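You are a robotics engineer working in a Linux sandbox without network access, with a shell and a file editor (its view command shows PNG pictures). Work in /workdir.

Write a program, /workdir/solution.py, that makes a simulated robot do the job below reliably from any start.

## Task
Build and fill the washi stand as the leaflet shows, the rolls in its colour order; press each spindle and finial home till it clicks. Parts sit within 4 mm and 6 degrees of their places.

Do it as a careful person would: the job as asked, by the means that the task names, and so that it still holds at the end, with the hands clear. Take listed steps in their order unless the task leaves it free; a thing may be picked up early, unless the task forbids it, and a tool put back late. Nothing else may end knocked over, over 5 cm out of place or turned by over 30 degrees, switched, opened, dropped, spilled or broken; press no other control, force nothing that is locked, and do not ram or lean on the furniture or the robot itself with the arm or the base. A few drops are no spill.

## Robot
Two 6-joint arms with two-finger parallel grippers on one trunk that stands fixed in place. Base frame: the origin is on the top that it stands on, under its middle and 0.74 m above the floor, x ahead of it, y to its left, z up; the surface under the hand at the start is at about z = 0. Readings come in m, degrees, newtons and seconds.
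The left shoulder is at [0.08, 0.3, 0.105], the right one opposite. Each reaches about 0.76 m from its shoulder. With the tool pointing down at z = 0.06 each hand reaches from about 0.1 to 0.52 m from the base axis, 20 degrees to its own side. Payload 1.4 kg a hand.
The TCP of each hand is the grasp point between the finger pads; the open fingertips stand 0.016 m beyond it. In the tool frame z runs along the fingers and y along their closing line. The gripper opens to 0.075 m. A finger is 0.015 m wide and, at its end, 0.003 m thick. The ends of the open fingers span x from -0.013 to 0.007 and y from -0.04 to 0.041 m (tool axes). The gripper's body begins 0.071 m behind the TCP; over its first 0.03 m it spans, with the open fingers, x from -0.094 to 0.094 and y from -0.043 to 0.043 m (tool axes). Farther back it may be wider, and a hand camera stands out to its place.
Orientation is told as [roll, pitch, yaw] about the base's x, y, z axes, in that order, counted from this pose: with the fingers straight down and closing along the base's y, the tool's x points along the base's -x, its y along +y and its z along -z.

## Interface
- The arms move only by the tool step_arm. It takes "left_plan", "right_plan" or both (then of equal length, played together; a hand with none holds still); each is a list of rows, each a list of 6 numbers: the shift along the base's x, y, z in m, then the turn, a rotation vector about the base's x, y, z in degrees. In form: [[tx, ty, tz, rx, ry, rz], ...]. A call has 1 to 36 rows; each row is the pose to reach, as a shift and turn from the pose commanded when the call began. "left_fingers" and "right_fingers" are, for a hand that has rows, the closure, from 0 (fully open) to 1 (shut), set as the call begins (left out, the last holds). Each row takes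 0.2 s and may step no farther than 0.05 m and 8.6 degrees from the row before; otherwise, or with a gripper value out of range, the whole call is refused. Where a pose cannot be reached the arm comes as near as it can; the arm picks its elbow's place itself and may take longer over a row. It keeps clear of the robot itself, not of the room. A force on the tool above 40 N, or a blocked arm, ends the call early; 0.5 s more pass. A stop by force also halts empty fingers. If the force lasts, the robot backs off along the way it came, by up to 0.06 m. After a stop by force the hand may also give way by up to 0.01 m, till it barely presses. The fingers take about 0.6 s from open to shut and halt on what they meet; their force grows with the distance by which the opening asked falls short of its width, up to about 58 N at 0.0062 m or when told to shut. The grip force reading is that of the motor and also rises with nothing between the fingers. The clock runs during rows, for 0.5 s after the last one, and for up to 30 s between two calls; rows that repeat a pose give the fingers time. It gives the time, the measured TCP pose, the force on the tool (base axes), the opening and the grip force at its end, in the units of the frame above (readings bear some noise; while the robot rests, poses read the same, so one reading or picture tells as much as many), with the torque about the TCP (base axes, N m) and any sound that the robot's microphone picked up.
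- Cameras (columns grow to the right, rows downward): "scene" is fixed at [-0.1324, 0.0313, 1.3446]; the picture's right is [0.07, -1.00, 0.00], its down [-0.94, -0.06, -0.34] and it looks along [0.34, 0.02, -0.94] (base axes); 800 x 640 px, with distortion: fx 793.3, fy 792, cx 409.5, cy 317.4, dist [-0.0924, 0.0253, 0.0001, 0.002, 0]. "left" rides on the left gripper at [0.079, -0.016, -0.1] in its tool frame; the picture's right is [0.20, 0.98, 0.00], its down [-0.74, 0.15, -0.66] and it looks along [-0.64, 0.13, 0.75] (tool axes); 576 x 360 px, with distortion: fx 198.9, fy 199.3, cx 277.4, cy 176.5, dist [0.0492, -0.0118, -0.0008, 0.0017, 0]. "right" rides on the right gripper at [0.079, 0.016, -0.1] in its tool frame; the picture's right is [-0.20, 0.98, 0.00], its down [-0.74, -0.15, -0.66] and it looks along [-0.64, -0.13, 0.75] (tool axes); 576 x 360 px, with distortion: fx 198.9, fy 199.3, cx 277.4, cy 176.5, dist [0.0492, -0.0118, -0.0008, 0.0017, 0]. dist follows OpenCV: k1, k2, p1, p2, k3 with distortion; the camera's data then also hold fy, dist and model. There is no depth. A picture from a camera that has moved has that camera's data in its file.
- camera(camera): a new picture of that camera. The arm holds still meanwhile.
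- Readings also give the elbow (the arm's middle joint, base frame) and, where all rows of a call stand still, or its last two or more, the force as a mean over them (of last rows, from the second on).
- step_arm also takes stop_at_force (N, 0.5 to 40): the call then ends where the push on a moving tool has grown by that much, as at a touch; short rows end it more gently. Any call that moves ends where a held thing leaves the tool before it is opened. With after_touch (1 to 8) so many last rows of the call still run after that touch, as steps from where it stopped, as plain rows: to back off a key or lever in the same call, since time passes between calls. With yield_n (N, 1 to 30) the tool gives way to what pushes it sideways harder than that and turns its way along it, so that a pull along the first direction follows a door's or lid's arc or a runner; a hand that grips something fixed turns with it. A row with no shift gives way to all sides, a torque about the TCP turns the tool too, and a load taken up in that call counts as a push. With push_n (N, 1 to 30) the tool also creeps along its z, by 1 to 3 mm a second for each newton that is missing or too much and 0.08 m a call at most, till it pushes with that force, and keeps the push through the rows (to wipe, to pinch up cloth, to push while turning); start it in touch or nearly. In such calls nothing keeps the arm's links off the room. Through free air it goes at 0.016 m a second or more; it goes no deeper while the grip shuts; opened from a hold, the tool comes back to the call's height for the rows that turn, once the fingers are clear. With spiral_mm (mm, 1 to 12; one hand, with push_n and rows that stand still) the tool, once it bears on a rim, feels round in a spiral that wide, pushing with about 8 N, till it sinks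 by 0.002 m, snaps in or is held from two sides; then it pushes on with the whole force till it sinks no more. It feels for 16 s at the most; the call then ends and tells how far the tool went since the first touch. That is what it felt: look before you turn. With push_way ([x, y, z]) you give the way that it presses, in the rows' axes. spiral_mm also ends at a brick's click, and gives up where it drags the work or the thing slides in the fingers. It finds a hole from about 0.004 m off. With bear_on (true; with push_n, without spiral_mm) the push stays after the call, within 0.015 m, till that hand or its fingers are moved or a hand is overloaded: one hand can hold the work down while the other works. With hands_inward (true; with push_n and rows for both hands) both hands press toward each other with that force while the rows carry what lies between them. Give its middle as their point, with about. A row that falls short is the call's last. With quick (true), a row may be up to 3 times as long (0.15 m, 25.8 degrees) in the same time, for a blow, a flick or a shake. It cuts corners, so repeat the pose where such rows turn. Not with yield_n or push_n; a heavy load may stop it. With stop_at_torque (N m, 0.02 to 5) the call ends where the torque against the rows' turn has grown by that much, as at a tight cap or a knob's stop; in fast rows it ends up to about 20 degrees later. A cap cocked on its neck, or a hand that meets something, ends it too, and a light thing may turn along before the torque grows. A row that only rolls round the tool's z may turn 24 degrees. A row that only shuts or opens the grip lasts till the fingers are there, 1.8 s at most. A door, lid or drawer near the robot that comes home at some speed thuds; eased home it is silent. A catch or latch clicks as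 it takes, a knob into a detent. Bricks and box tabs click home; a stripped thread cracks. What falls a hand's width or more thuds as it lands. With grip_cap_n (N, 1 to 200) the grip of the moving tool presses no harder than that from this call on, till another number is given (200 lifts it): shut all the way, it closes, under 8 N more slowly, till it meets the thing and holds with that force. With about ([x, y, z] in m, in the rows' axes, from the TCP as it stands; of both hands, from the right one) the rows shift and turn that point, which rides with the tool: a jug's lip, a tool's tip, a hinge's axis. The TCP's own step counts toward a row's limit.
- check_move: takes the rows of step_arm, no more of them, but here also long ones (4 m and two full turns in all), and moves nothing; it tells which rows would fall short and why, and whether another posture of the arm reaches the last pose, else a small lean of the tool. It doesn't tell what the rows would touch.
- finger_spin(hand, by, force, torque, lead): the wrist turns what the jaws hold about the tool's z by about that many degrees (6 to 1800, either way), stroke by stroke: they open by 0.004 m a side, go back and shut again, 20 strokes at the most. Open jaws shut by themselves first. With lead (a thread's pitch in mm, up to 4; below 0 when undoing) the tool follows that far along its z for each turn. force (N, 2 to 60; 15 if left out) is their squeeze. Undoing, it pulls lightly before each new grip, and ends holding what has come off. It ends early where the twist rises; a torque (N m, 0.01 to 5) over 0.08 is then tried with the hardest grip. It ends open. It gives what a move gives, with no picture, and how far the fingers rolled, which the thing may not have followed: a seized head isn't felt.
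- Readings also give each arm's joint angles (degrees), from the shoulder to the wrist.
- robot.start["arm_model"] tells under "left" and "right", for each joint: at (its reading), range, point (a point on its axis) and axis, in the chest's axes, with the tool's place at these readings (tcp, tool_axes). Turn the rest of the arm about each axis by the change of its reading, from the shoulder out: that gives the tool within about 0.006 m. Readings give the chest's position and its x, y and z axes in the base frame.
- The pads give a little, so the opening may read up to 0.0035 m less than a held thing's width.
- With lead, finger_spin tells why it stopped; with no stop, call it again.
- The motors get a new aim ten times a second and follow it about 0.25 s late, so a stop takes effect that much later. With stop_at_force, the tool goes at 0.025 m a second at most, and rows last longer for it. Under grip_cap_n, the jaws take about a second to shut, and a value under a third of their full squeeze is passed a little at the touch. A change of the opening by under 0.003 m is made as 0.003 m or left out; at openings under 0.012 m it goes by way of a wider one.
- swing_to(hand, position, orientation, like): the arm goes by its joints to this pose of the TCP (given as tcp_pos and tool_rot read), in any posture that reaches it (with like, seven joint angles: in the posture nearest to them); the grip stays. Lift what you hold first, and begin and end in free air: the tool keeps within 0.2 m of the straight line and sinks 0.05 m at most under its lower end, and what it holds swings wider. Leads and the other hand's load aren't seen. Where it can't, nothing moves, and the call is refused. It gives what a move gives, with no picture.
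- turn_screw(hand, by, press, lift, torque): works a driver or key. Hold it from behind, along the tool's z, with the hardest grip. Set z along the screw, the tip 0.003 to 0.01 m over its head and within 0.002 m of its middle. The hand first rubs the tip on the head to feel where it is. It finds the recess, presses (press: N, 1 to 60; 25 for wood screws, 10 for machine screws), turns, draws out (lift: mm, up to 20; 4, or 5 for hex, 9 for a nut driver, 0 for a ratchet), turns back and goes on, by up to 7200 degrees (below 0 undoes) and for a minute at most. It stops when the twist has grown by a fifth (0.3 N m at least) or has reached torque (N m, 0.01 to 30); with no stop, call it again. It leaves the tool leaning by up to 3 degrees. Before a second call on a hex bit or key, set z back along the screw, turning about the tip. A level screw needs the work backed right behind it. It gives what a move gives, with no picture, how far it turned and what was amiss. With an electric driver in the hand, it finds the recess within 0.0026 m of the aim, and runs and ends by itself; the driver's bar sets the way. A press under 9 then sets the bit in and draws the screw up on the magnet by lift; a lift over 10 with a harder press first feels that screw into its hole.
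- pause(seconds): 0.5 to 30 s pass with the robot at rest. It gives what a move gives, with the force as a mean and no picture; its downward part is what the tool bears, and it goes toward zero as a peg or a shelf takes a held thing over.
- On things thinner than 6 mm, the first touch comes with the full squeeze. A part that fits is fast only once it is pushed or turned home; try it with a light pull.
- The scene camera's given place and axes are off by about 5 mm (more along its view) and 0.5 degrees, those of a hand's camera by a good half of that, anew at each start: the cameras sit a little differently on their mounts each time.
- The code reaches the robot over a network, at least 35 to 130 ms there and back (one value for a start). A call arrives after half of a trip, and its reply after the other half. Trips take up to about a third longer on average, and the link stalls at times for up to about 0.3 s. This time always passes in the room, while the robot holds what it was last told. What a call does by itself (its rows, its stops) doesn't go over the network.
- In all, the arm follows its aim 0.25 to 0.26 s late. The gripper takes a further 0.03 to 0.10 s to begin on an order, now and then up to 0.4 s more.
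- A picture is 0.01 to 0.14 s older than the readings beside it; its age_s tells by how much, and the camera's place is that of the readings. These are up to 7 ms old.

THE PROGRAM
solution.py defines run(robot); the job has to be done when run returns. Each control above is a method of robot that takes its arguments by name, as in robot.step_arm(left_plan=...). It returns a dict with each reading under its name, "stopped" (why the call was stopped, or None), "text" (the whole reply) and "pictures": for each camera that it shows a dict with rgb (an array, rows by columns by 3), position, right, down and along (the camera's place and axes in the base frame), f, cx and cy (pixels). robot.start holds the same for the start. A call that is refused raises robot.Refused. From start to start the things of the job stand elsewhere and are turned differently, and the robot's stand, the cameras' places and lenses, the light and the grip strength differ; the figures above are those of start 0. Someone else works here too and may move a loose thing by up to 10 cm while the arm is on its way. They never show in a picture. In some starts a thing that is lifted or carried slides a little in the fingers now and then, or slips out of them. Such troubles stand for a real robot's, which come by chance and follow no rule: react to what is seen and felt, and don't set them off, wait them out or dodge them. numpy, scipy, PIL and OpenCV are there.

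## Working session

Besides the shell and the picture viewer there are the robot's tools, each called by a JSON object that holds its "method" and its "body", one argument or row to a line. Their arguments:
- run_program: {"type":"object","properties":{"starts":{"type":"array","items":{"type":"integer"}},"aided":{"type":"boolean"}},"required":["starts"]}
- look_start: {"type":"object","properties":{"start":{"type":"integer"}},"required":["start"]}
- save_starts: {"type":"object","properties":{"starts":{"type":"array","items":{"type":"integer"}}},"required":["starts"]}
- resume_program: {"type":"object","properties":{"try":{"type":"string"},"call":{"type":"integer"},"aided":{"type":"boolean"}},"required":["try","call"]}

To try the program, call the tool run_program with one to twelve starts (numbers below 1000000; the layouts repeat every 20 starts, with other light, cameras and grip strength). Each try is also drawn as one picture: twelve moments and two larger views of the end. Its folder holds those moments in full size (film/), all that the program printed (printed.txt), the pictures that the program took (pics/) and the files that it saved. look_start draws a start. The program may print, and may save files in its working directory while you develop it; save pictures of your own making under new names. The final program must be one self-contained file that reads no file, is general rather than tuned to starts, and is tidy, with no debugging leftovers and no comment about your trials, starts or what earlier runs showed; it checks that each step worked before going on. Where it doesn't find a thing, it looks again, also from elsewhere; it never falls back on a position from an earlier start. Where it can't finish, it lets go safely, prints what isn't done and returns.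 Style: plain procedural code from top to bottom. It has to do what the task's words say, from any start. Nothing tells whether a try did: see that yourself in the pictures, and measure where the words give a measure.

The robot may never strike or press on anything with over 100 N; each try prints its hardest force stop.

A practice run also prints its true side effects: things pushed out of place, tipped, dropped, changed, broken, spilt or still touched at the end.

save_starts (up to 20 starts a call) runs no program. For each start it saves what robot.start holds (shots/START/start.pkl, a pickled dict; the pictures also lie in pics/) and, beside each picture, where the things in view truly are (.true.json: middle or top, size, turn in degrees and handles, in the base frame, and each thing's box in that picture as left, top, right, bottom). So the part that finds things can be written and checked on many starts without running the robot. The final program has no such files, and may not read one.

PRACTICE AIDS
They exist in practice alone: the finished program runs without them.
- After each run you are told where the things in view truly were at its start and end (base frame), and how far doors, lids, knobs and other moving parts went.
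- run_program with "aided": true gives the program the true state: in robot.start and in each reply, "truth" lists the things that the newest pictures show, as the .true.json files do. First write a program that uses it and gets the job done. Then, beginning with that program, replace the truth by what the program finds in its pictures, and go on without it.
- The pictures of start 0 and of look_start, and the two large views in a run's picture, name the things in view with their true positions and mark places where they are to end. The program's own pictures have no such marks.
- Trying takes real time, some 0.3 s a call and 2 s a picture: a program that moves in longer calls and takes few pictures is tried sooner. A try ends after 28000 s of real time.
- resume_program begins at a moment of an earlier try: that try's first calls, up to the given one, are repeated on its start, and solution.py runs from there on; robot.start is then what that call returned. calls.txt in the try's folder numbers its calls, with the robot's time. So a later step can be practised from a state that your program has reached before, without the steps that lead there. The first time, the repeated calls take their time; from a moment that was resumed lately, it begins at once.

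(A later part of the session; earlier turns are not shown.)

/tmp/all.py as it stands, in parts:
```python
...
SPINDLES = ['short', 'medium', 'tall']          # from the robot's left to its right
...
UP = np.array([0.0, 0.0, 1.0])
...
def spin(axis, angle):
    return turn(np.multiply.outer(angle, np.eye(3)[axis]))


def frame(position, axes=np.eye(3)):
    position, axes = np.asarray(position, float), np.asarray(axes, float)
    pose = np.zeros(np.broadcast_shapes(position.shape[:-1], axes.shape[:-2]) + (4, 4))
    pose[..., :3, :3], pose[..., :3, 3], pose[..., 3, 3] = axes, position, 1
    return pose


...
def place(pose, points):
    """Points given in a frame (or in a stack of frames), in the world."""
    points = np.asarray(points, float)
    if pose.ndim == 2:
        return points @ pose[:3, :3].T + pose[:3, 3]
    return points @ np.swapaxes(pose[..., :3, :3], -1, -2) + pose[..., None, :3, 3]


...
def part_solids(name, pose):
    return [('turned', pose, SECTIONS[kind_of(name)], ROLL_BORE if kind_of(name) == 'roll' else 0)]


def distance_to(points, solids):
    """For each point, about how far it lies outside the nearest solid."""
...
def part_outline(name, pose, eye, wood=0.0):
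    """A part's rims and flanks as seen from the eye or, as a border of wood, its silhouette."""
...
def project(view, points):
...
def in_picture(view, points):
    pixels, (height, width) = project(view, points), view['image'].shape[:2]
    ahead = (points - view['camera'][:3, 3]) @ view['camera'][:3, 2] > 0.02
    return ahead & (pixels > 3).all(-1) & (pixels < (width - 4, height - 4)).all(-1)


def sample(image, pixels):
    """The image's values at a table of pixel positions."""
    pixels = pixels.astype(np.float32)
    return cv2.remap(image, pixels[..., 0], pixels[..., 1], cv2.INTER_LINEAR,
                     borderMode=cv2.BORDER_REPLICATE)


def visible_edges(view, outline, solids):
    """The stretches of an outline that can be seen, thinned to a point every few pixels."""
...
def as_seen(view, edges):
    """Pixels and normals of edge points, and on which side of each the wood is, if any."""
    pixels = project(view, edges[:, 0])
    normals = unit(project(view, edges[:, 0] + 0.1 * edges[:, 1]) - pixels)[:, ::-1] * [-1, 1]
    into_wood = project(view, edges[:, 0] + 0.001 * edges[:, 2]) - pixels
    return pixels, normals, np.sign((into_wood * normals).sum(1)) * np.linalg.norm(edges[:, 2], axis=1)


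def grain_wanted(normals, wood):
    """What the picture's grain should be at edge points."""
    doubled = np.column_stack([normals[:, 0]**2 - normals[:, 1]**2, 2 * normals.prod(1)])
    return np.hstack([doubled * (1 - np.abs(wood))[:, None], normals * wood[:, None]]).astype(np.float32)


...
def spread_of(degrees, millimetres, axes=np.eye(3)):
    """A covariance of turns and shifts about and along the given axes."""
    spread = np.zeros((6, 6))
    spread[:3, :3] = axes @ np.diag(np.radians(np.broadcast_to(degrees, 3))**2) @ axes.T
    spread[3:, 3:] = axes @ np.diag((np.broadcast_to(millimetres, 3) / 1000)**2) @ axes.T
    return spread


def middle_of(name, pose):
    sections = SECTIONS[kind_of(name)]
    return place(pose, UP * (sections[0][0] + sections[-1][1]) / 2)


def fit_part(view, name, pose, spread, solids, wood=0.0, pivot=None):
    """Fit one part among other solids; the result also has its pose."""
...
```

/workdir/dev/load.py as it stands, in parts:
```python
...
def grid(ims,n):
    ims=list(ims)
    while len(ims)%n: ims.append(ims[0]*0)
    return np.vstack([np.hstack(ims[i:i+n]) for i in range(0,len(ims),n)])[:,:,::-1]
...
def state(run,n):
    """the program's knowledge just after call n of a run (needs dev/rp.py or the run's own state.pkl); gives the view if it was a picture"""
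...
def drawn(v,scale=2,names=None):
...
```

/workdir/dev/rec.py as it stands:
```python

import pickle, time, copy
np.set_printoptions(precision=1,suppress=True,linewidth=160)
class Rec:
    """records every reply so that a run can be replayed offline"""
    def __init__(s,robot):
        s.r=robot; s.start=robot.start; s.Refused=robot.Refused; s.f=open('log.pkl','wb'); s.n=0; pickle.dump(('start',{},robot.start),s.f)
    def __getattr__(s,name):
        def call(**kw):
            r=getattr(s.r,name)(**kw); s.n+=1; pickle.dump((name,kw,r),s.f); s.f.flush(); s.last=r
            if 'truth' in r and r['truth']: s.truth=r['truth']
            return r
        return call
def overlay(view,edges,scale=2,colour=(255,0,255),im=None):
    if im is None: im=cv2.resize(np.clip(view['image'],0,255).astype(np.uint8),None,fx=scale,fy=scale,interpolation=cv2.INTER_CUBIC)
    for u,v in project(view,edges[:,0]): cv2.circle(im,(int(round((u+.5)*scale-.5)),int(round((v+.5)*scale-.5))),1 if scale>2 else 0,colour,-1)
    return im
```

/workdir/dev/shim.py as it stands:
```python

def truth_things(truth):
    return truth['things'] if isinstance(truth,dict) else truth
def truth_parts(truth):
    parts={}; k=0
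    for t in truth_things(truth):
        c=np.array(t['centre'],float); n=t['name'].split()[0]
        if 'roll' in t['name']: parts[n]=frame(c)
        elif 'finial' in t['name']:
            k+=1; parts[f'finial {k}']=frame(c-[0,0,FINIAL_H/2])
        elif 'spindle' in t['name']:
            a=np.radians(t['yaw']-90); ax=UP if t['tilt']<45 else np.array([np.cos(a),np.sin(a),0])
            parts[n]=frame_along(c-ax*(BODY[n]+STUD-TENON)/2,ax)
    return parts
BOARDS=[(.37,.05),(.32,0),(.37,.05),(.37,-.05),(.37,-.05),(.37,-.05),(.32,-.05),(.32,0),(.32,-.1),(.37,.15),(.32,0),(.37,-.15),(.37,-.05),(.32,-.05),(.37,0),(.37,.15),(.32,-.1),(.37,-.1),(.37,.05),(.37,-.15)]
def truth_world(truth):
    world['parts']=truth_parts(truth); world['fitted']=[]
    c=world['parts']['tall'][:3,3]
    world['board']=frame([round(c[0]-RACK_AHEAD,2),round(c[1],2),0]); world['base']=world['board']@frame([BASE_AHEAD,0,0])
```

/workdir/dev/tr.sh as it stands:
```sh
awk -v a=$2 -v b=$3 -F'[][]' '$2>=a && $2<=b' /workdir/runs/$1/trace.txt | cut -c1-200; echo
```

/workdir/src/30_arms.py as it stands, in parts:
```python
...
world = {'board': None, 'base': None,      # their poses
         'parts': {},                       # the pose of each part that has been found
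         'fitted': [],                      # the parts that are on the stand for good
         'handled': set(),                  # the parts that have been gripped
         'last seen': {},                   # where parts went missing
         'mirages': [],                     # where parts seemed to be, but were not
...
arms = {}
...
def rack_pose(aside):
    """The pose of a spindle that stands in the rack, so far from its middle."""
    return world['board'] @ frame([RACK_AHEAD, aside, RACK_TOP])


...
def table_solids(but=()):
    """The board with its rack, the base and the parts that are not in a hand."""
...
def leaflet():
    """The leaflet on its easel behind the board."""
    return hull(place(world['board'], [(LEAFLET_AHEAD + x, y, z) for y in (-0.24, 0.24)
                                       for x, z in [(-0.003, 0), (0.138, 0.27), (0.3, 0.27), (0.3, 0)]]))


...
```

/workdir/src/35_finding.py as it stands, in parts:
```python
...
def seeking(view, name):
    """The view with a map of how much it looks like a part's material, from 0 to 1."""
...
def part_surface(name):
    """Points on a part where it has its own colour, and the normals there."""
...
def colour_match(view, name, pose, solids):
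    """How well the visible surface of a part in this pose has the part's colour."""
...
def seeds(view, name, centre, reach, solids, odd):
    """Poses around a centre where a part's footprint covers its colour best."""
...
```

```bash
cd /workdir; bash dev/tr.sh 038_start1119 130 175 | cut -c1-170 | head -50; python3 -c "
import cv2
a=cv2.imread('runs/038_start1019/film.png'); print(a.shape); cv2.imwrite('/tmp/a.png',cv2.resize(a,None,fx=1300/a.shape[1],fy=1300/a.shape[1],interpolation=cv2.INTER_AREA))"
```

```text
[132]    look l 538/0.78 0.3d 2.0mm stand 209/0.87 
[132]    in place short True 129 m0.74 [0.3 0.  0.7] c0.95
[138]   gripped short 0.0241 off [-0.5 -0.5 -1.1]
[140]   HEARD snap None ['add_part', 'press']
[141]   press True lever 0.005 h 0.6 F [0.3 0.3 7.5] after [-0.4  1.4  0.6]
[144]    look l 548/0.77 0.2d 1.3mm stand 218/0.83 
[144]    in place short True 127 m0.75 [0.2 0.1 0.1] c0.95
[144] DONE short t 80
[147]    look r 559/0.79 0.4d 2.5mm stand 0/0.00 
[147]    spot right  ['green', 'pink', 'medium'] missing []
[147]  plan medium 0.39 right at [ 490.3 -280.3   20. ] ax [0.95, -0.31, 0.01] lean 110 w25 o41 RELAY
[151]    look r 360/0.88 0.3d 1.5mm stand 0/0.00 
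[151]    refit 49 m0.80 c0.98 [-0.8  0.4  0.5]
[156]   gripped medium 0.0241 off [-1.  -0.1 -0.4]
[158]    look r 313/0.91 0.2d 1.6mm stand 0/0.00 
[158]    hold 144 m0.76/0.76 s0.82 shift 1.0
[159] !! medium: it slipped from the fingers
[161]    look r 429/0.74 0.2d 1.3mm stand 0/0.00 
[161]    spot right  [] missing ['medium']
[161]    spot right odd [] missing ['medium']
[163]    spot scene  [] missing ['medium']
[163]    spot scene odd [] missing ['medium']
[165]    look r 100/0.94 0.5d 3.5mm stand 0/0.00 
[165]    spot right  [] missing ['medium']
[165]    spot right odd [] missing ['medium']
[168]    look l 431/0.70 0.4d 1.6mm stand 155/0.91 
[168]    spot left  [] missing ['medium']
[168]    spot left odd [] missing ['medium']
[170]    look l 218/0.84 0.5d 2.4mm stand 0/0.00 
[170]    spot left  [] missing ['medium']
[170]    spot left odd [] missing ['medium']
[173]    look r 516/0.80 0.4d 2.0mm stand 268/0.88 
[173]    spot right  [] missing ['medium']
[173]    spot right odd [] missing ['medium']
[175]    look r 679/0.73 0.1d 1.2mm stand 257/0.84 
[175]    spot right  [] missing ['medium']
[175]    spot right odd [] missing ['medium']

(1000, 1280, 3)
```

View /tmp/a.png

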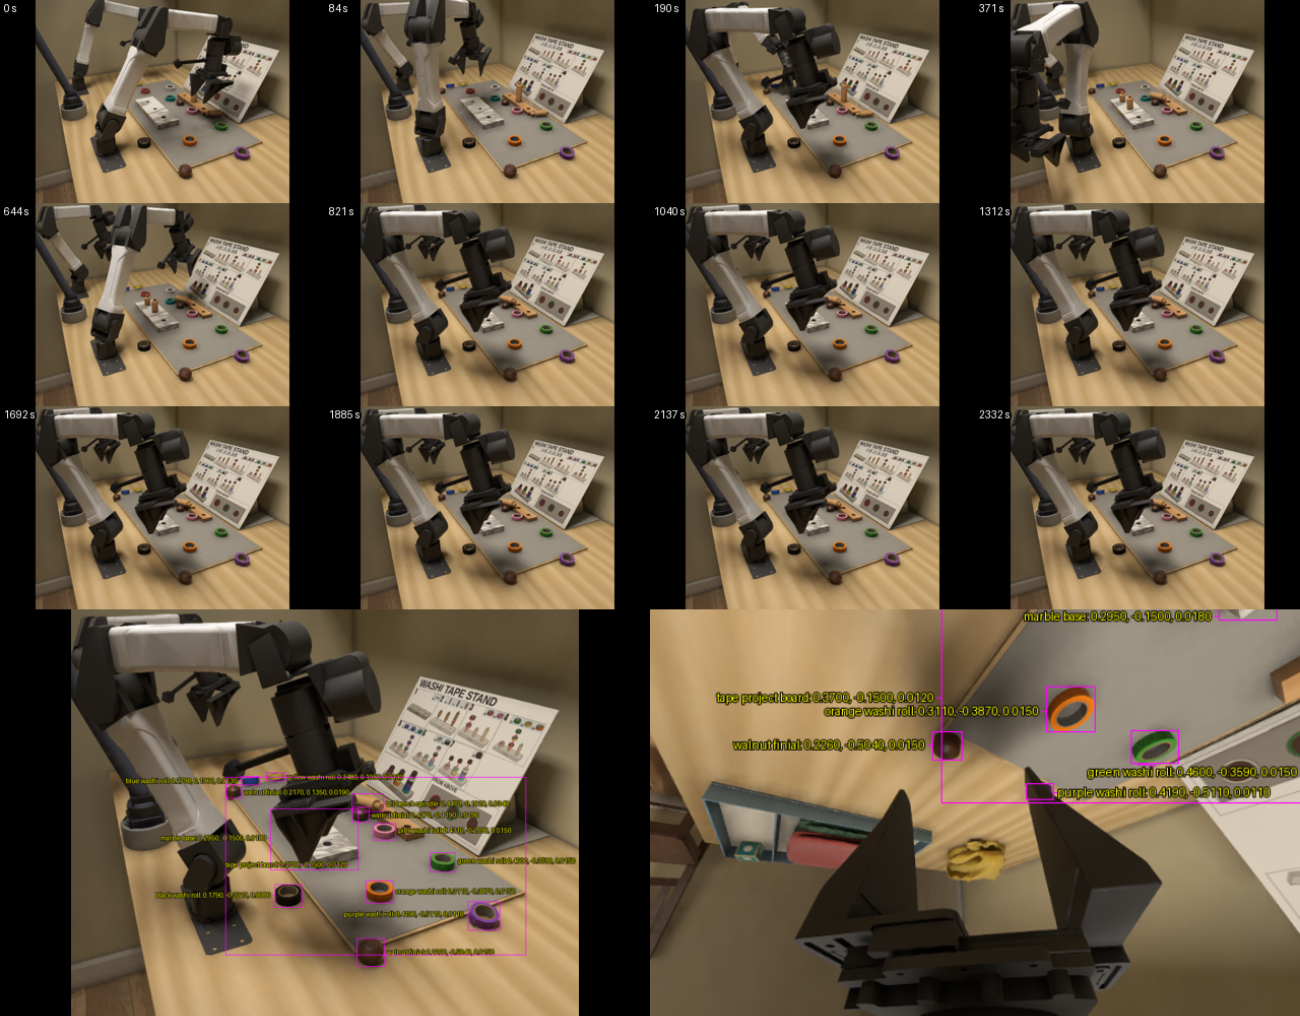

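```bash
cd /workdir; export OMP_NUM_THREADS=1 OPENBLAS_NUM_THREADS=1; sed -n 1,75p src/10_geometry.py; (python3 dev/rp.py runs/038_start1019/solution.py 038_start1019 260 &  python3 dev/rp.py runs/038_start1119/solution.py 038_start1119 200; wait)
```

```text
"""Build and fill the washi tape stand.

The scene camera finds the board and the loose parts.  Each hand camera is fitted to the
edges of the board and the stand, which also teaches the program how far the arm's readings
are off.  Every part is then looked at, picked, measured in the fingers, steered over its
seat by eye, put on and checked.  Units are metres, radians where not said otherwise;
poses are 4 x 4 matrices.
"""
import cv2
import numpy as np
from scipy.spatial import ConvexHull
from scipy.spatial.transform import Rotation

# ---------------------------------------------------------------- the job and its things

SPINDLES = ['short', 'medium', 'tall']          # from the robot's left to its right
ROLLS = {'short': ['pink', 'red'],              # the leaflet's colour order, bottom first
         'medium': ['orange', 'yellow', 'green'],
         'tall': ['teal', 'blue', 'purple', 'black', 'white']}
FINIALS = {'short': 'finial 1', 'medium': 'finial 2', 'tall': 'finial 3'}
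PARTS = SPINDLES + [colour for size in SPINDLES for colour in ROLLS[size]] + list(FINIALS.values())

MAT_TOP, RACK_TOP, BASE_TOP = 0.007, 0.023, 0.029
BOARD_HALF, RACK_HALF, BASE_HALF = (0.16, 0.34), (0.0225, 0.105), (0.042, 0.12)
MAT_RIM, RACK_AHEAD, BASE_AHEAD, LEAFLET_AHEAD = 0.0047, 0.105, -0.075, 0.172
HOLE_AT = {'short': 0.078, 'medium': 0.0, 'tall': -0.078}
TENON_R = {'short': 0.005, 'medium': 0.0065, 'tall': 0.008}
BODY = {'short': 0.034, 'medium': 0.049, 'tall': 0.079}
TENON, STUD, STUD_R, SPINDLE_R = 0.015, 0.01, 0.005, 0.0127
ROLL_R, ROLL_BORE, ROLL_H = 0.0214, 0.0145, 0.015
FINIAL_R, FINIAL_H = 0.017, 0.023

# Each part is turned about its z axis.  Sections: (from z, to z, radius there, radius there).
SECTIONS = {'roll': [(-ROLL_H / 2, ROLL_H / 2, ROLL_R, ROLL_R)],
            'finial': [(0, 0.016, FINIAL_R, FINIAL_R), (0.016, FINIAL_H, FINIAL_R, 0.008)]}
for size in SPINDLES:
    PROFILE = [(-TENON, TENON_R[size] - 0.0015), (0.0015 - TENON, TENON_R[size]), (0, TENON_R[size]),
               (0, SPINDLE_R), (BODY[size] - 0.003, SPINDLE_R), (BODY[size], SPINDLE_R - 0.003),
               (BODY[size], STUD_R), (BODY[size] + STUD - 0.001, STUD_R), (BODY[size] + STUD, STUD_R - 0.001)]
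    SECTIONS[size] = [(z0, z1, r0, r1) for (z0, r0), (z1, r1) in zip(PROFILE, PROFILE[1:]) if z1 > z0]

# ---------------------------------------------------------------- the robot

SIDE, OTHER = {'left': 1, 'right': -1}, {'left': 'right', 'right': 'left'}
UPPER_ARM, FOREARM, WRIST, HAND, CRANK, ELBOW_BEND = 0.264, 0.2522, 0.0741, 0.1662, 0.044, 0.2403
JOINT_LOW = np.radians([-148, -88, 2, -88, -88, -118])
JOINT_HIGH = np.radians([148, 118, 175, 88, 88, 118])
JOINT_STIFFNESS = np.array([80, 80, 80, 10, 10, 10])        # N m per radian
FULL_OPENING, CAMERA_R = 0.075, 0.022
MAST_TOP = np.array([-0.105, 0, 0.7])
TOOL_DOWN = np.diag([-1.0, 1.0, -1.0])
# A finger's outline as its camera sees it, in the tool frame with y counted from the pad.
FINGER_FRONT = np.array([(6.2, 1.8, 19), (6.2, 7.5, -11.3), (6.2, 24, -50.5)]) / 1000
FINGER_BACK = np.array([(-5, -0.5, 16), (-52, 2.2, -36.5)]) / 1000

UP = np.array([0.0, 0.0, 1.0])


class Failed(Exception):
    """A step did not work; the text says why."""


# ---------------------------------------------------------------- poses

def unit(v):
    return v / (np.linalg.norm(v, axis=-1, keepdims=True) + 1e-12)


def turn(vector):
    vector = np.array(vector, float)
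    return Rotation.from_rotvec(vector.reshape(-1, 3)).as_matrix().reshape(vector.shape + (3,))


def turn_of(matrix):
    return Rotation.from_matrix(matrix[..., :3, :3]).as_rotvec()
end
end
```

```bash
cd /workdir; export OMP_NUM_THREADS=1 OPENBLAS_NUM_THREADS=1; cat > /tmp/v1.py <<'E'
exec(open('/workdir/dev/load.py').read())
run='038_start1019'
S=pickle.load(open(f'/tmp/state_{run}.pkl','rb'))
last=None
for n in sorted(S):
    w=S[n][1]; t=w['parts'].get('tall'); m=None if t is None else tuple(middle_of('tall',t).round(3))
    if m!=last: print(n,m,None if t is None else t[:3,2].round(2)); last=m
ims=[]
for n in (5,7,9,35,135,141,143,151):
    if n in S and S[n][0]:
        v=state(run,n); ims.append(drawn(v,1)); print(n,v['name'],v.get('settled'),np.round(v['tool'][:3,3],3),arms[v['name']]['errors'][12:15]*1000)
cv2.imwrite('/tmp/a.png',grid(ims,2))
E
python3 /tmp/v1.py
```

```text
1 (np.float64(-0.059), np.float64(-0.455), np.float64(0.013)) [ 0.02  1.   -0.  ]
216 None None
5 right True [ 0.26 -0.2   0.19] [16.8  -1.39  2.49]
7 right True [ 0.3  -0.17  0.15] [21.51  2.54  2.57]
9 right True [ 0.29 -0.15  0.15] [23.03  1.38 -0.74]
135 right True [ 0.51 -0.28  0.07] [ 30.59   1.8  -10.34]
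141 right True [ 0.51 -0.28  0.08] [ 30.07   1.51 -10.17]
143 right True [0.27 0.05 0.07] [30.35  2.98 -8.87]
151 left True [0.25 0.07 0.12] [-9.92 -6.03  1.8 ]
```

View /tmp/a.png

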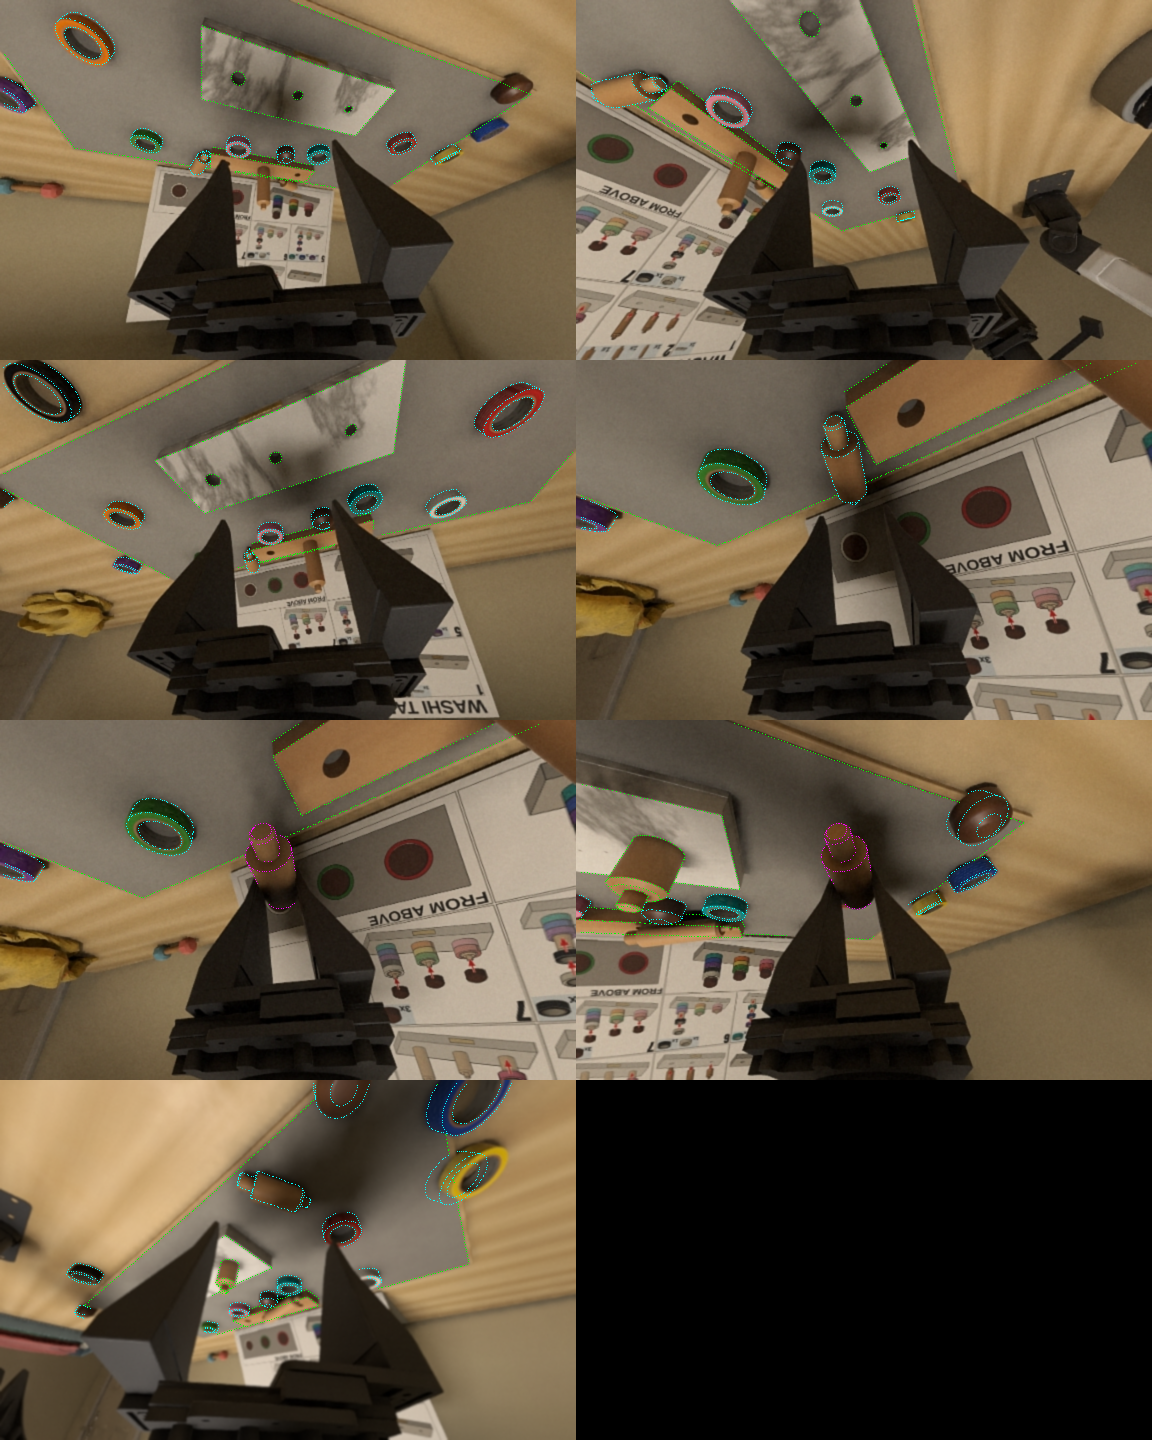

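```bash
cd /workdir; export OMP_NUM_THREADS=1 OPENBLAS_NUM_THREADS=1; cat > /tmp/v1.py <<'E'
exec(open('/workdir/dev/load.py').read())
run='038_start1119'
S=pickle.load(open(f'/tmp/state_{run}.pkl','rb'))
ims=[]
for n in [n for n in sorted(S) if n>158 and S[n][0] and S[n][0]['name']!='scene']:
    v=state(run,n); c=np.array([0.488,-0.152,0.036]); d=np.linalg.norm(c-v['camera'][:3,3])
    if in_picture(v,c[None])[0] and d<0.33:
        im=drawn(v,3); u,w=(project(v,c[None])[0]*3).astype(int); im=cv2.copyMakeBorder(im,150,150,200,200,0); ims.append(im[w:w+300,u:u+400]); print(n,v['name'],round(d,2))
run='038_start1019'
S=pickle.load(open(f'/tmp/state_{run}.pkl','rb'))
for n in [n for n in sorted(S) if n>216 and S[n][0] and S[n][0]['name']!='scene']:
    v=state(run,n); c=np.array([0.455,-0.102,0.034]); d=np.linalg.norm(c-v['camera'][:3,3])
    if in_picture(v,c[None])[0] and d<0.31:
        im=drawn(v,3); u,w=(project(v,c[None])[0]*3).astype(int); im=cv2.copyMakeBorder(im,150,150,200,200,0); ims.append(im[w:w+300,u:u+400]); print(n,v['name'],round(d,2))
cv2.imwrite('/tmp/a.png',grid(ims[:12],3))
E
python3 /tmp/v1.py
```

```text
161 right 0.28
177 right 0.22
185 right 0.26
231 right 0.19
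257 right 0.25
```

View /tmp/a.png

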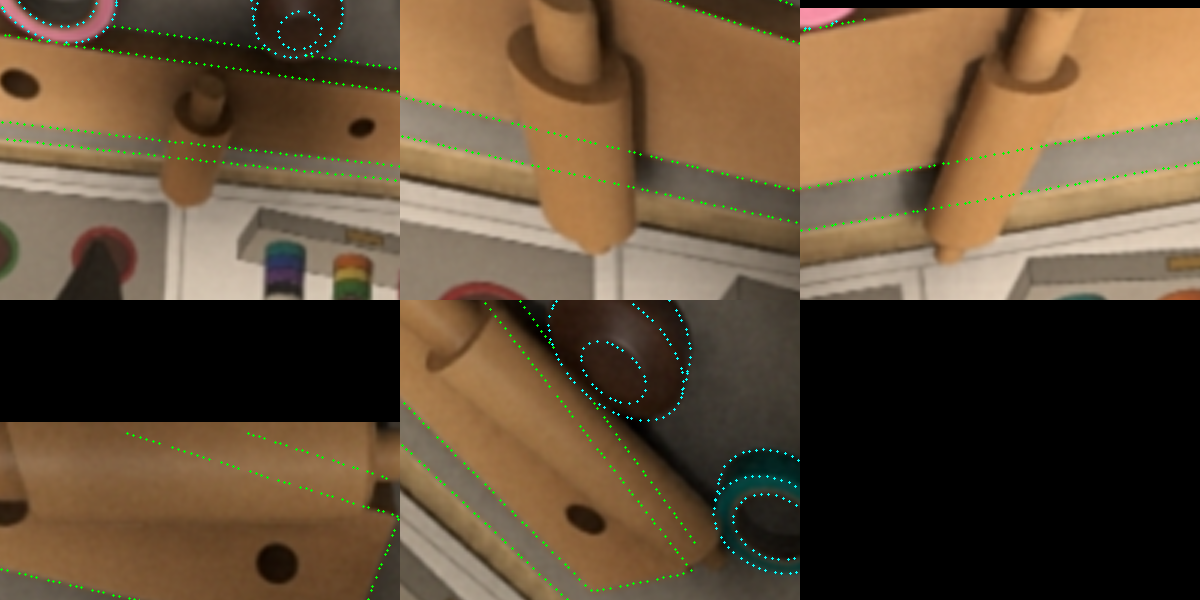

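```bash
cd /workdir; for r in runs/0{13,14,16,17,24,26,29,38}_*; do n=$(grep -c "slipped" $r/printed.txt); if [ $n -gt 0 ]; then echo "$(basename $r): $(grep -v '^cpu' $r/printed.txt | cut -c1-60 | tr '\n' ';' | cut -c1-330)"; fi; done; ls -d runs/0{13,14,16,17,24,26,29,38}_* | wc -l; cat src/50_grips.py
```

```text
013_start3: [176] pink: it is not where it was;[334] purple: it slipped from the fingers;[519] The stand is built and filled.;
014_start11: [299] green: it slipped from the fingers;[548] The stand is built and filled.;
016_start16: [39] short: it slipped from the fingers;[267] orange: it is not where it was;[411] black: the fingers do not get down round it;[668] The stand is built and filled.;
017_start41: [75] medium: no grip on it is within reach;[224] red: it slipped from the fingers;[567] The stand is built and filled.;
024_start76: [216] red: it is not where it was;[402] black: the fingers do not get down round it;[416] black: it slipped from the fingers;[432] black: it slipped from the fingers;[582] finial 3: it slipped from the fingers;[633] The stand is built and filled.;
026_start116: [380] black: the fingers did not close on it;[383] black: the right arm was stopped: stopped in row 3 (ri;[384] black: the right arm did not get there;[403] black: it slipped from the fingers;[601] finial 1: it does not go in;[781] The stand is built and filled.;
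026_start136: [362] black: it slipped from the fingers;[377] black: it slipped from the fingers;[671] The stand is built and filled.;
029_start176: [223] red: it slipped from the fingers;[265] orange: it or the stand is not seen clearly;[385] blue: it has slid to the fingertips;[660] The stand is built and filled.;
029_start71: [48] short: the fingers do not get down round it;[388] teal: it slipped from the fingers;[691] The stand is built and filled.;
038_start1119: [159] medium: it slipped from the fingers;[371] medium: it is nowhere to be seen;[520] medium: it could not be made out from close by;[607] medium: it is nowhere to be seen;[819] medium: it is nowhere to be seen;[949] medium: it is nowhere to be seen;[1131] medium: it is nowhere to be seen;[1131] Stopped: medium could not be put
038_start1131: [154] medium: the fingers do not get down round it;[188] medium: it slipped from the fingers;[381] yellow: it has slid to the fingertips;[433] yellow: it catches on the spindle;[739] The stand is built and filled.;
038_start1135: [117] medium: it slipped from the fingers;[598] The stand is built and filled.;
70
# ---------------------------------------------------------------- choosing a grip

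PINCH = np.array([-0.003, 0, 0.0117])           # the point of the tool that goes on a part's axis
PAD = np.array([(6.5, 0, -30), (6.5, 0, 18), (-9, 0, 17), (-48, 0, -30)]) / 1000
LEANS = np.radians(np.r_[-140:-60:10, -60:61:5, 70:141:10])
WIDE, NARROW = 0.016, 0.008                     # how much wider than a part the fingers open
HOVER = 0.055


def grips_at(heights, leans, width, against):
    """Tool poses on a part: where on its axis, how far leaning from it, and what speaks against each."""
    heights = np.broadcast_to(heights, leans.shape)
    return {'poses': frame(np.outer(heights, UP), tool_axes(0, leans)) @ frame(-PINCH),
            'width': width, 'against': against}


def peg_grips(shoulder, way, length, radius):
    """Grips on a spindle's tenon or stud that keep the fingers just off its shoulder."""
    leans = LEANS[np.abs(np.cos(LEANS)) < 0.7]
    finger = (through(PAD, 40) - PINCH) @ np.swapaxes(tool_axes(0, leans), 1, 2)
    back = -way * finger[..., 2]
    off = np.where(np.abs(finger[..., 0]) < SPINDLE_R, back, -1).max(1) + 0.002
    begins = off - np.where(np.abs(finger[..., 0]) < 0.001, back, -1).max(1)
    covered = length - begins
    good = covered > 0.0065
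    return grips_at(shoulder + way * off[good], leans[good], 2 * radius, 0.1 + 0.002 / covered[good])


def end_grips(name):
    """Grips on a spindle from end to end."""
    poses = frame(middle_of(name, np.eye(4)), spin(0, np.radians([90, -90]))) @ frame(-PINCH)
    return {'poses': poses, 'width': TENON + BODY[name] + STUD, 'against': 0.1}


def wall_grips():
    """Grips on a roll's wall, with one finger in its bore."""
    leans, width = np.radians(np.arange(5, 41, 5)), ROLL_R - ROLL_BORE + 0.003
    poses = grips_at(0.004, leans, width, 0)['poses']
    return {'poses': np.vstack([frame([0, side * (ROLL_R - width / 2), 0]) @ poses for side in (1, -1)]),
            'width': width, 'against': 0.65}


def grip_sets(name):
    """The usual grips on a part, then others for tight spots; the narrow ones serve only to shift it."""
    if name in SPINDLES:
        against = 0.2 * np.minimum(LEANS**2, 1)
        sets = [grips_at(min(0.7 * BODY[name], 0.048), LEANS, width_of(name), against),
                grips_at(0.4 * BODY[name], LEANS, width_of(name), against + 0.2), end_grips(name),
                peg_grips(0, -1, TENON, TENON_R[name]), peg_grips(BODY[name], 1, STUD, STUD_R)]
        return [grips for grips in sets if grips['width'] + NARROW < FULL_OPENING]
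    tips = np.maximum(0.0053 * np.cos(LEANS) + 0.0095 * np.abs(np.sin(LEANS)), 0.005)
    lowest, against = SECTIONS[kind_of(name)][0][0] + 0.0022 + tips, 0.4 * np.minimum(LEANS**2, 1)
    sets = [grips_at(lowest, LEANS, width_of(name), against),
            grips_at(lowest + 0.003, LEANS, width_of(name), against + 0.25)]
    return sets + [wall_grips()] * (kind_of(name) == 'roll')


def backed_off(tool, distance):
    """The tool drawn back as nearly upward as it can go in the plane of its fingers."""
    across = tool[..., :3, 1]
    return frame(distance * unit(UP - across[..., 2:] * across)) @ tool


def best_turns(hand, name, pose, grips, margins, rise):
    """For each grip on a part in this pose: the best tool pose round the part, its merit and opening.

    A merit near 1 is ample room for the joints and the hand, one below 0 is none.
    """
    tools = pose @ TURNS @ grips['poses'][:, None]
    ends = np.array([tools, backed_off(tools, rise)])
    room = joint_room(arm_joints(hand, ends.reshape(-1, 4, 4))).reshape(ends.shape[:3]).min(0)
    possible = (room > 4) & (tools[..., 2, 2] < -0.45) & (np.abs(tools[..., 2, 1]) < 0.65)
    ease = np.minimum(room / 14, 1) + room / 400 - 0.4 * np.abs(tools[..., 2, 1])
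    for other, bad in world['bad grips']:
        ease -= 0.4 * (other == hand) * (np.linalg.norm((tools - bad) * [1, 1, 1, 15], axis=(-2, -1)) < 0.6)
    solids = table_solids(but=[name]) + room_solids(hand, parked(OTHER[hand]))
    merit, openings = np.full(room.shape, -1.0), np.zeros(room.shape)
    for margin in margins:
        balls = hand_balls(hand, grips['width'] + margin)
        balls[:, 3] += 0.03 * np.linalg.norm(balls[:, :3] * [1, 0, 1] - [0, 0, 0.017], axis=1)
        free = possible & (merit.max(1, keepdims=True) < np.maximum(ease - 0.25, 0.01))
        guard = np.zeros(room.shape)
        guard[free] = guard_gap(hand, ends[:, free], grips['width'] + margin).min(0)
        free &= guard > -0.005
        free[free] = clearance(hand, tools[free], balls, solids) > 0
        gap = np.minimum(*(clearance(hand, backed_off(tools[free], back), balls, solids)
                           for back in (0.004, 0.018)))
        value = (np.minimum(gap / 0.005, 1) + ease[free] - 1 - 0.2 * (margin != margins[0])
                 - 50 * np.maximum(0.022 - guard[free], 0))
        value = np.where(gap > 0, np.maximum(value, 0.01 * np.exp(value)), -1)
        openings[free] = np.where(value > merit[free], grips['width'] + margin, openings[free])
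        merit[free] = np.maximum(merit[free], value)
    best = np.arange(len(tools)), merit.argmax(1)
    return {'tools': tools[best], 'merit': merit[best], 'opening': openings[best]}


def ways_at(name, pose, grips, margins=(WIDE, NARROW), rise=HOVER):
    return {hand: best_turns(hand, name, pose, grips, margins, rise) for hand in SIDE}


def best_move(grips, taking, leaving, favoured=None):
    """The hand and grip that do best both where a part is taken and where it is left."""
    moves = []
    for hand in SIDE:
        merit = np.minimum(taking[hand]['merit'], leaving[hand]['merit'])
        merit = np.where(merit > 0, np.maximum(merit - grips['against'], merit / 100), -1)
        k = merit.argmax()
        moves.append({'hand': hand, 'merit': merit[k], 'tool': taking[hand]['tools'][k], 'rest': None,
                      'opening': taking[hand]['opening'][k], 'width': grips['width']})
    return max(moves, key=lambda move: move['merit'] * (1.08 if move['hand'] == favoured else 1))


def free_poses(name):
    """Poses in which a part can rest on open, level ground; roomy ones near the stand first."""
    spots = np.mgrid[0.14:0.45:0.02, -0.3:0.31:0.02, 0:1].reshape(3, -1).T + [0, world['board'][1, 3], 0]
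    spots[:, 2] = ground(spots)
    level = np.ptp(ground(spots[:, None] + circle(0 * UP, 0.035)[::10, 0]), axis=1) == 0
    gap = distance_to(spots + 0.015 * UP, table_solids(but=[name])[1:] + furniture())
    far = np.linalg.norm(spots - seat_of('medium')[:3, 3] * [1, 0.5, 1], axis=1)
    worth = np.minimum(gap, 0.08) + 4 * spots[:, 2] - 0.1 * far
    chosen = []
    for k in np.argsort(-worth):
        if level[k] and gap[k] > 0.045 and all(np.linalg.norm(spots[k] - spot) > 0.05 for spot in chosen):
            chosen.append(spots[k])
    poses = resting_poses(name, False)[::2]
    if kind_of(name) == 'finial':
        poses += resting_poses(name, True)[1:]
    pairs = sorted(((a, b) for a in range(min(len(chosen), 12)) for b in range(len(poses))),
                   key=lambda pair: pair[0] // 3 + 9 * (pair[1] > 0 and name not in SPINDLES))
    return [frame(chosen[a]) @ poses[b] for a, b in pairs]


def best_take(name, pose):
    """The merit of the best way to take hold of a part at all."""
    takings = [(grips, ways_at(name, pose, grips)) for grips in grip_sets(name)]
    return max(best_move(grips, taking, taking)['merit'] for grips, taking in takings)


def plan_move(name, favoured=None, aside=False):
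    """How to take a part: straight to its place or, where no grip serves both, to a resting pose."""
    sets, (seat, rise) = grip_sets(name), place_of(name)
    takings, seatings, best = [], [], {'merit': -1}
    for grips in sets:
        takings.append(ways_at(name, world['parts'][name], grips))
        if grips['width'] == width_of(name) and not aside:
            seatings.append(ways_at(name, seat, grips, (NARROW,), rise + 0.015))
            move = best_move(grips, takings[-1], seatings[-1], favoured)
            best = move if move['merit'] > best['merit'] else best
            if best['merit'] > 0.4:
                return best
    reachable = [best_move(grips, taking, taking)['merit'] for grips, taking in zip(sets, takings)]
    for pose in free_poses(name) if max(reachable) > best['merit'] else []:
        onward = 1 if aside else best_move(sets[0], ways_at(name, pose, sets[0]), seatings[0])['merit']
        for grips, taking, merit in zip(sets, takings, reachable):
            if min(merit, 0.5 * onward) > max(best['merit'], 0):
                move = best_move(grips, taking, ways_at(name, pose, grips, (NARROW,)), favoured)
                if min(move['merit'], 0.5 * onward) > best['merit']:
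                    best = dict(move, merit=min(move['merit'], 0.5 * onward), rest=pose)
        if best['merit'] > min(0.35, 0.8 * max(reachable)):
            break
    return best


def centred(name, pose):
    """A part's pose in the tool frame once the closing fingers have squared it up."""
    squared = frame_along(0 * UP, pose[:3, 2] * ([0, 1, 0] if abs(pose[1, 2]) > 0.7 else [1, 0, 1]))
    middle = middle_of(name, pose)
    by_wall = kind_of(name) == 'roll' and abs(middle[1]) > 0.012
    return frame(middle * [1, by_wall, 1] - middle_of(name, squared)) @ squared


def length_held(name, pose):
    """How long a piece of a part's thick middle lies between the pads, given its pose in the tool frame."""
    low, high = max(SECTIONS[kind_of(name)], key=lambda section: min(section[2:]))[:2]
    axis = place(pose, np.outer(np.linspace(low, high, 60), UP))
    between_pads = hull(np.vstack([PAD + [0, 1, 0], PAD - [0, 1, 0]]))
    return (high - low) * np.mean(distance_to(axis, [between_pads]) < 0)


def tool_for(hand, pose, like):
    """The tool pose, near the given one, that brings the held part to this pose."""
    part = like @ arms[hand]['holds'][1]
    swing = np.cross(part[:3, 2], pose[:3, 2])
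    swing = unit(swing) * np.arctan2(np.linalg.norm(swing), part[:3, 2] @ pose[:3, 2])
    return nudge(np.r_[swing, pose[:3, 3] - part[:3, 3]], part[:3, 3]) @ like
```

```bash
cd /workdir; export OMP_NUM_THREADS=1 OPENBLAS_NUM_THREADS=1; sed -n 75,215p src/10_geometry.py | grep -A12 -E "^def (frame|spin|frame_along|distance_to|width_of|kind_of|part_solids|raised)\(" | head -110; (python3 dev/rp.py runs/038_start1019/solution.py 038_start1019 500 &  python3 dev/rp.py runs/038_start1119/solution.py 038_start1119 372; wait)
```

```text
def spin(axis, angle):
    return turn(np.multiply.outer(angle, np.eye(3)[axis]))


def frame(position, axes=np.eye(3)):
    position, axes = np.asarray(position, float), np.asarray(axes, float)
    pose = np.zeros(np.broadcast_shapes(position.shape[:-1], axes.shape[:-2]) + (4, 4))
    pose[..., :3, :3], pose[..., :3, 3], pose[..., 3, 3] = axes, position, 1
    return pose


def frame_along(position, axis):
    x = unit(np.cross(axis, [0, 1, 0] if abs(axis[1]) < 0.8 else [1, 0, 0]))
    return frame(position, np.column_stack([x, np.cross(unit(axis), x), unit(axis)]))


def inverse(pose):
    return np.linalg.inv(pose)


def place(pose, points):
    """Points given in a frame (or in a stack of frames), in the world."""
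    points = np.asarray(points, float)
    if pose.ndim == 2:
--
def raised(pose, height):
    return frame(np.multiply.outer(height, UP)) @ pose


def nudge(step, pivot):
    """The motion that turns by step[:3] about the pivot and then shifts by step[3:]."""
    axes = turn(step[:3])
    return frame(pivot - axes @ pivot + step[3:], axes)


def difference(pose, other):
    """The step that nudges the other pose, about its own origin, onto this one."""
    return np.r_[turn_of(pose[:3, :3] @ other[:3, :3].T), pose[:3, 3] - other[:3, 3]]
--
def kind_of(name):
    return name if name in SPINDLES else 'finial' if name in FINIALS.values() else 'roll'


def width_of(name):
    return 2 * max(section[2] for section in SECTIONS[kind_of(name)])


def part_solids(name, pose):
    return [('turned', pose, SECTIONS[kind_of(name)], ROLL_BORE if kind_of(name) == 'roll' else 0)]


def distance_to(points, solids):
    """For each point, about how far it lies outside the nearest solid."""
    nearest = np.full(points.shape[:-1], 1.0)
    for solid in solids:
end
end
```

```bash
cd /workdir; export OMP_NUM_THREADS=1 OPENBLAS_NUM_THREADS=1; cat > /tmp/prop.py <<'E'
def propped_poses(view, name, centre, reach, solids):
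    """Poses in which a part that lies on or against other things fits the picture's edges best."""
    eye, grain = view['camera'][:3, 3], cv2.GaussianBlur(view['grain'], (0, 0), 1.2)
    spots = [middle_of(name, pose) for pose in seeds(view, name, centre, reach, solids, False)]
    spots += [rack_pose(y)[:3, 3] for y in np.linspace(-0.1, 0.1, 5) if name in SPINDLES]
    shifts = np.mgrid[-8:9, -8:9, 0:1].reshape(3, -1).T * 0.003
    slants = [frame(0 * UP, spin(2, heading) @ spin(1, slant)) @ frame(-middle_of(name, np.eye(4)))
              for heading in np.radians(np.arange(0, 360, 15))
              for slant in ((1.3, 1.57, 1.84) if name in SPINDLES else (0.2, 0.5, 0.9))]
    poses = []
    for spot in spots:
        spot = spot + (eye - spot) * (0.03 - spot[2]) / (eye - spot)[2]
        if np.linalg.norm((spot - centre)[:2]) > reach + 0.03 or not in_picture(view, spot):
            continue
        tries = []
        for pose in frame(spot) @ slants:
            edges = visible_edges(dict(view, blockers=[]), part_outline(name, pose, eye)[::2], part_solids(name, pose))
            if len(edges) < 12: continue
            seen = sample(grain, project(view, edges[:, 0] + shifts[:, None])).reshape(len(shifts), -1)
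            merit = seen @ grain_wanted(*as_seen(view, edges)[1:]).ravel() / len(edges)
            tries.append((merit.max(), frame(shifts[merit.argmax()]) @ pose))
        poses += [pose for _, pose in sorted(tries, key=lambda pair: -pair[0])[:3]]
    return poses
def fit_propped(view,name,pose,solids):
    r=fit_part(view,name,pose,spread_of(8,[3,3,5]),solids)
    r['colour']=colour_match(view,name,r['pose'],solids)
    pts=place(r['pose'],part_surface(name)[0]); r['gap']=distance_to(pts,solids+[leaflet(),('hull',np.array([[0,0,1.0,0]]))]).min()
    return r
E
cat > /tmp/e2.py <<'E'
exec(open('/workdir/dev/load.py').read()); exec(open('/tmp/prop.py').read())
run,name,n0,c=eval(sys.argv[1]); c=np.array(c)
S=pickle.load(open(f'/tmp/state_{run}.pkl','rb')); k=0; ims=[]
for n in [n for n in sorted(S) if n>n0 and S[n][0] and S[n][0]['name']!='scene']:
    v=state(run,n); d=np.linalg.norm(c-v['camera'][:3,3])
    if not(in_picture(v,c[None])[0] and d<0.34): continue
    world['parts'].pop(name,None); v=seeking(v,name); solids=table_solids(); t=time.process_time()
    spot=v['tool'][:3,3]+v['tool'][:3,2]*0.17
    R=sorted([fit_propped(v,name,p,solids) for p in propped_poses(v,name,spot,0.2,solids)],key=lambda r:-r['merit'])
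    print(n,v['name'],f'd{d:.2f} t{time.process_time()-t:.0f}',len(R))
    for r in R[:3]: print('    ',r['count'],f"m{r['merit']:.2f} s{r['share']:.2f} c{r['colour']:.2f} gap{r['gap']*1000:.1f}",((middle_of(name,r['pose'])-c)*1000).round(),r['pose'][:3,2])
    k+=1
    if k>=8: break
E
python3 /tmp/e2.py "'038_start1119','medium',158,(0.494,-0.153,0.036)" > /tmp/p1.txt 2>&1 & python3 /tmp/e2.py "'038_start1019','tall',216,(0.457,-0.103,0.034)" > /tmp/p2.txt 2>&1; wait; cat /tmp/p1.txt /tmp/p2.txt
```

```text
161 right d0.28 t2 24
     79 m0.64 s0.87 c0.96 gap-3.0 [-4. -2. -3.] [ 1.   -0.06  0.01]
     84 m0.59 s0.82 c0.97 gap1.7 [-9. -2.  2.] [ 1.   -0.06 -0.02]
     76 m0.58 s0.86 c0.96 gap-3.5 [-3. -2. -4.] [ 1.   -0.06  0.01]
177 right d0.23 t3 24
     145 m0.66 s0.82 c0.96 gap0.4 [-7. -4.  0.] [ 1.   -0.06  0.01]
     149 m0.66 s0.82 c0.97 gap0.8 [-7. -4.  1.] [ 1.   -0.06  0.  ]
     146 m0.66 s0.79 c0.97 gap0.5 [-7. -4.  0.] [ 1.   -0.06  0.  ]
185 right d0.26 t3 24
     125 m0.65 s0.78 c0.95 gap-1.2 [-6. -1. -1.] [ 1.   -0.07  0.01]
     123 m0.63 s0.69 c0.95 gap-6.5 [-2.  1. -6.] [ 1.   -0.07  0.05]
     127 m0.61 s0.76 c0.95 gap-5.1 [-3.  1. -5.] [ 1.   -0.07  0.04]
205 right d0.34 t3 24
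     86 m0.60 s0.78 c0.95 gap0.3 [-8. -3.  0.] [ 1.   -0.06 -0.01]
     87 m0.58 s0.77 c0.95 gap1.6 [-9. -2.  2.] [ 1.   -0.06 -0.02]
     82 m0.57 s0.79 c0.95 gap-3.1 [-3. -3. -3.] [ 1.   -0.05  0.01]
207 right d0.23 t3 21
     138 m0.69 s0.85 c0.95 gap0.8 [-7. -4.  1.] [ 1.   -0.06  0.  ]
     140 m0.68 s0.82 c0.95 gap0.1 [-7. -4. -0.] [ 1.   -0.06  0.01]
     141 m0.66 s0.81 c0.95 gap-0.2 [-6. -4. -0.] [ 1.   -0.06  0.01]
215 right d0.26 t3 24
     122 m0.70 s0.84 c0.94 gap-1.0 [-6. -1. -1.] [ 1.   -0.06  0.  ]
     120 m0.66 s0.78 c0.94 gap-4.7 [-3.  1. -5.] [ 1.   -0.07  0.03]
     124 m0.66 s0.82 c0.94 gap-1.0 [-6. -1. -1.] [ 1.   -0.06  0.  ]
247 right d0.34 t3 24
     82 m0.62 s0.82 c0.97 gap-2.8 [-3. -4. -3.] [ 1.   -0.06  0.01]
     67 m0.62 s0.34 c0.01 gap-7.3 [-81.  88. -11.] [ 0.79 -0.06 -0.61]
     84 m0.61 s0.80 c0.97 gap-3.8 [-2. -4. -4.] [ 1.   -0.05  0.01]
249 right d0.22 t4 24
     124 m0.69 s0.82 c0.97 gap1.5 [-8. -4.  1.] [ 1.   -0.06 -0.  ]
     126 m0.69 s0.80 c0.96 gap1.2 [-8. -4.  1.] [ 1.   -0.06  0.  ]
     123 m0.69 s0.80 c0.97 gap2.1 [-9. -3.  2.] [ 1.   -0.06 -0.01]
231 right d0.19 t2 15
     135 m0.41 s0.40 c0.97 gap-15.5 [28.  1. -5.] [ 0.23 -0.93 -0.28]
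     121 m0.39 s0.40 c0.91 gap-12.1 [31. 12. -8.] [ 0.08  0.99 -0.09]
     133 m0.38 s0.38 c0.92 gap-12.0 [28. 10. -4.] [-0.16  0.97  0.19]
257 right d0.25 t2 12
     162 m0.56 s0.69 c0.95 gap-6.7 [ 4.  4. -7.] [-0.25  0.97 -0.05]
     160 m0.55 s0.68 c0.95 gap-6.6 [ 4.  4. -7.] [-0.25  0.97 -0.05]
     162 m0.54 s0.66 c0.94 gap-6.9 [ 4.  4. -7.] [-0.26  0.96 -0.06]
287 right d0.24 t3 21
     148 m0.57 s0.54 c0.92 gap-1.6 [0. 1. 2.] [-0.23  0.96 -0.15]
     150 m0.55 s0.56 c0.91 gap-1.9 [1. 0. 1.] [-0.23  0.96 -0.15]
     140 m0.53 s0.49 c0.91 gap-4.9 [ 4. -6. -5.] [-0.17  0.97 -0.18]
293 right d0.30 t4 24
     85 m0.53 s0.48 c0.66 gap-18.1 [  -7. -121.   -7.] [ 0.72 -0.56 -0.41]
     142 m0.51 s0.49 c0.73 gap-17.3 [ -4. -31.  -5.] [ 0.92 -0.24 -0.32]
     141 m0.50 s0.43 c0.72 gap-19.7 [ -5. -35.  -7.] [ 0.88 -0.33 -0.34]
331 right d0.19 t2 12
     131 m0.41 s0.39 c0.96 gap-14.8 [29.  1. -6.] [ 0.18 -0.96 -0.22]
     114 m0.38 s0.39 c0.94 gap-11.9 [ 31. -17.  -8.] [-0.06 -1.    0.06]
     141 m0.38 s0.34 c0.92 gap-11.3 [27. 10. -3.] [-0.18  0.96  0.21]
357 right d0.25 t3 18
     178 m0.66 s0.76 c0.93 gap-3.1 [-0.  0. -0.] [-0.2   0.97 -0.11]
     178 m0.65 s0.76 c0.93 gap-3.1 [-0.  0. -0.] [-0.2   0.97 -0.11]
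     176 m0.64 s0.74 c0.93 gap-2.9 [-1.  0. -0.] [-0.2   0.97 -0.11]
387 right d0.24 t3 21
     151 m0.56 s0.71 c0.89 gap-2.7 [-1.  1.  1.] [-0.21  0.97 -0.12]
     148 m0.55 s0.58 c0.92 gap-3.6 [ 4. -3. -3.] [-0.2   0.97 -0.14]
     143 m0.54 s0.69 c0.90 gap-3.3 [-1.  1.  1.] [-0.2   0.97 -0.12]
393 right d0.30 t4 24
     77 m0.55 s0.48 c0.52 gap-18.7 [  -8. -121.   -9.] [ 0.7  -0.56 -0.45]
     122 m0.51 s0.51 c0.79 gap-14.0 [ 31. -46.  -6.] [ 0.53 -0.76 -0.38]
     140 m0.51 s0.39 c0.77 gap-15.7 [  1. -29.  -6.] [ 0.94 -0.2  -0.26]
```

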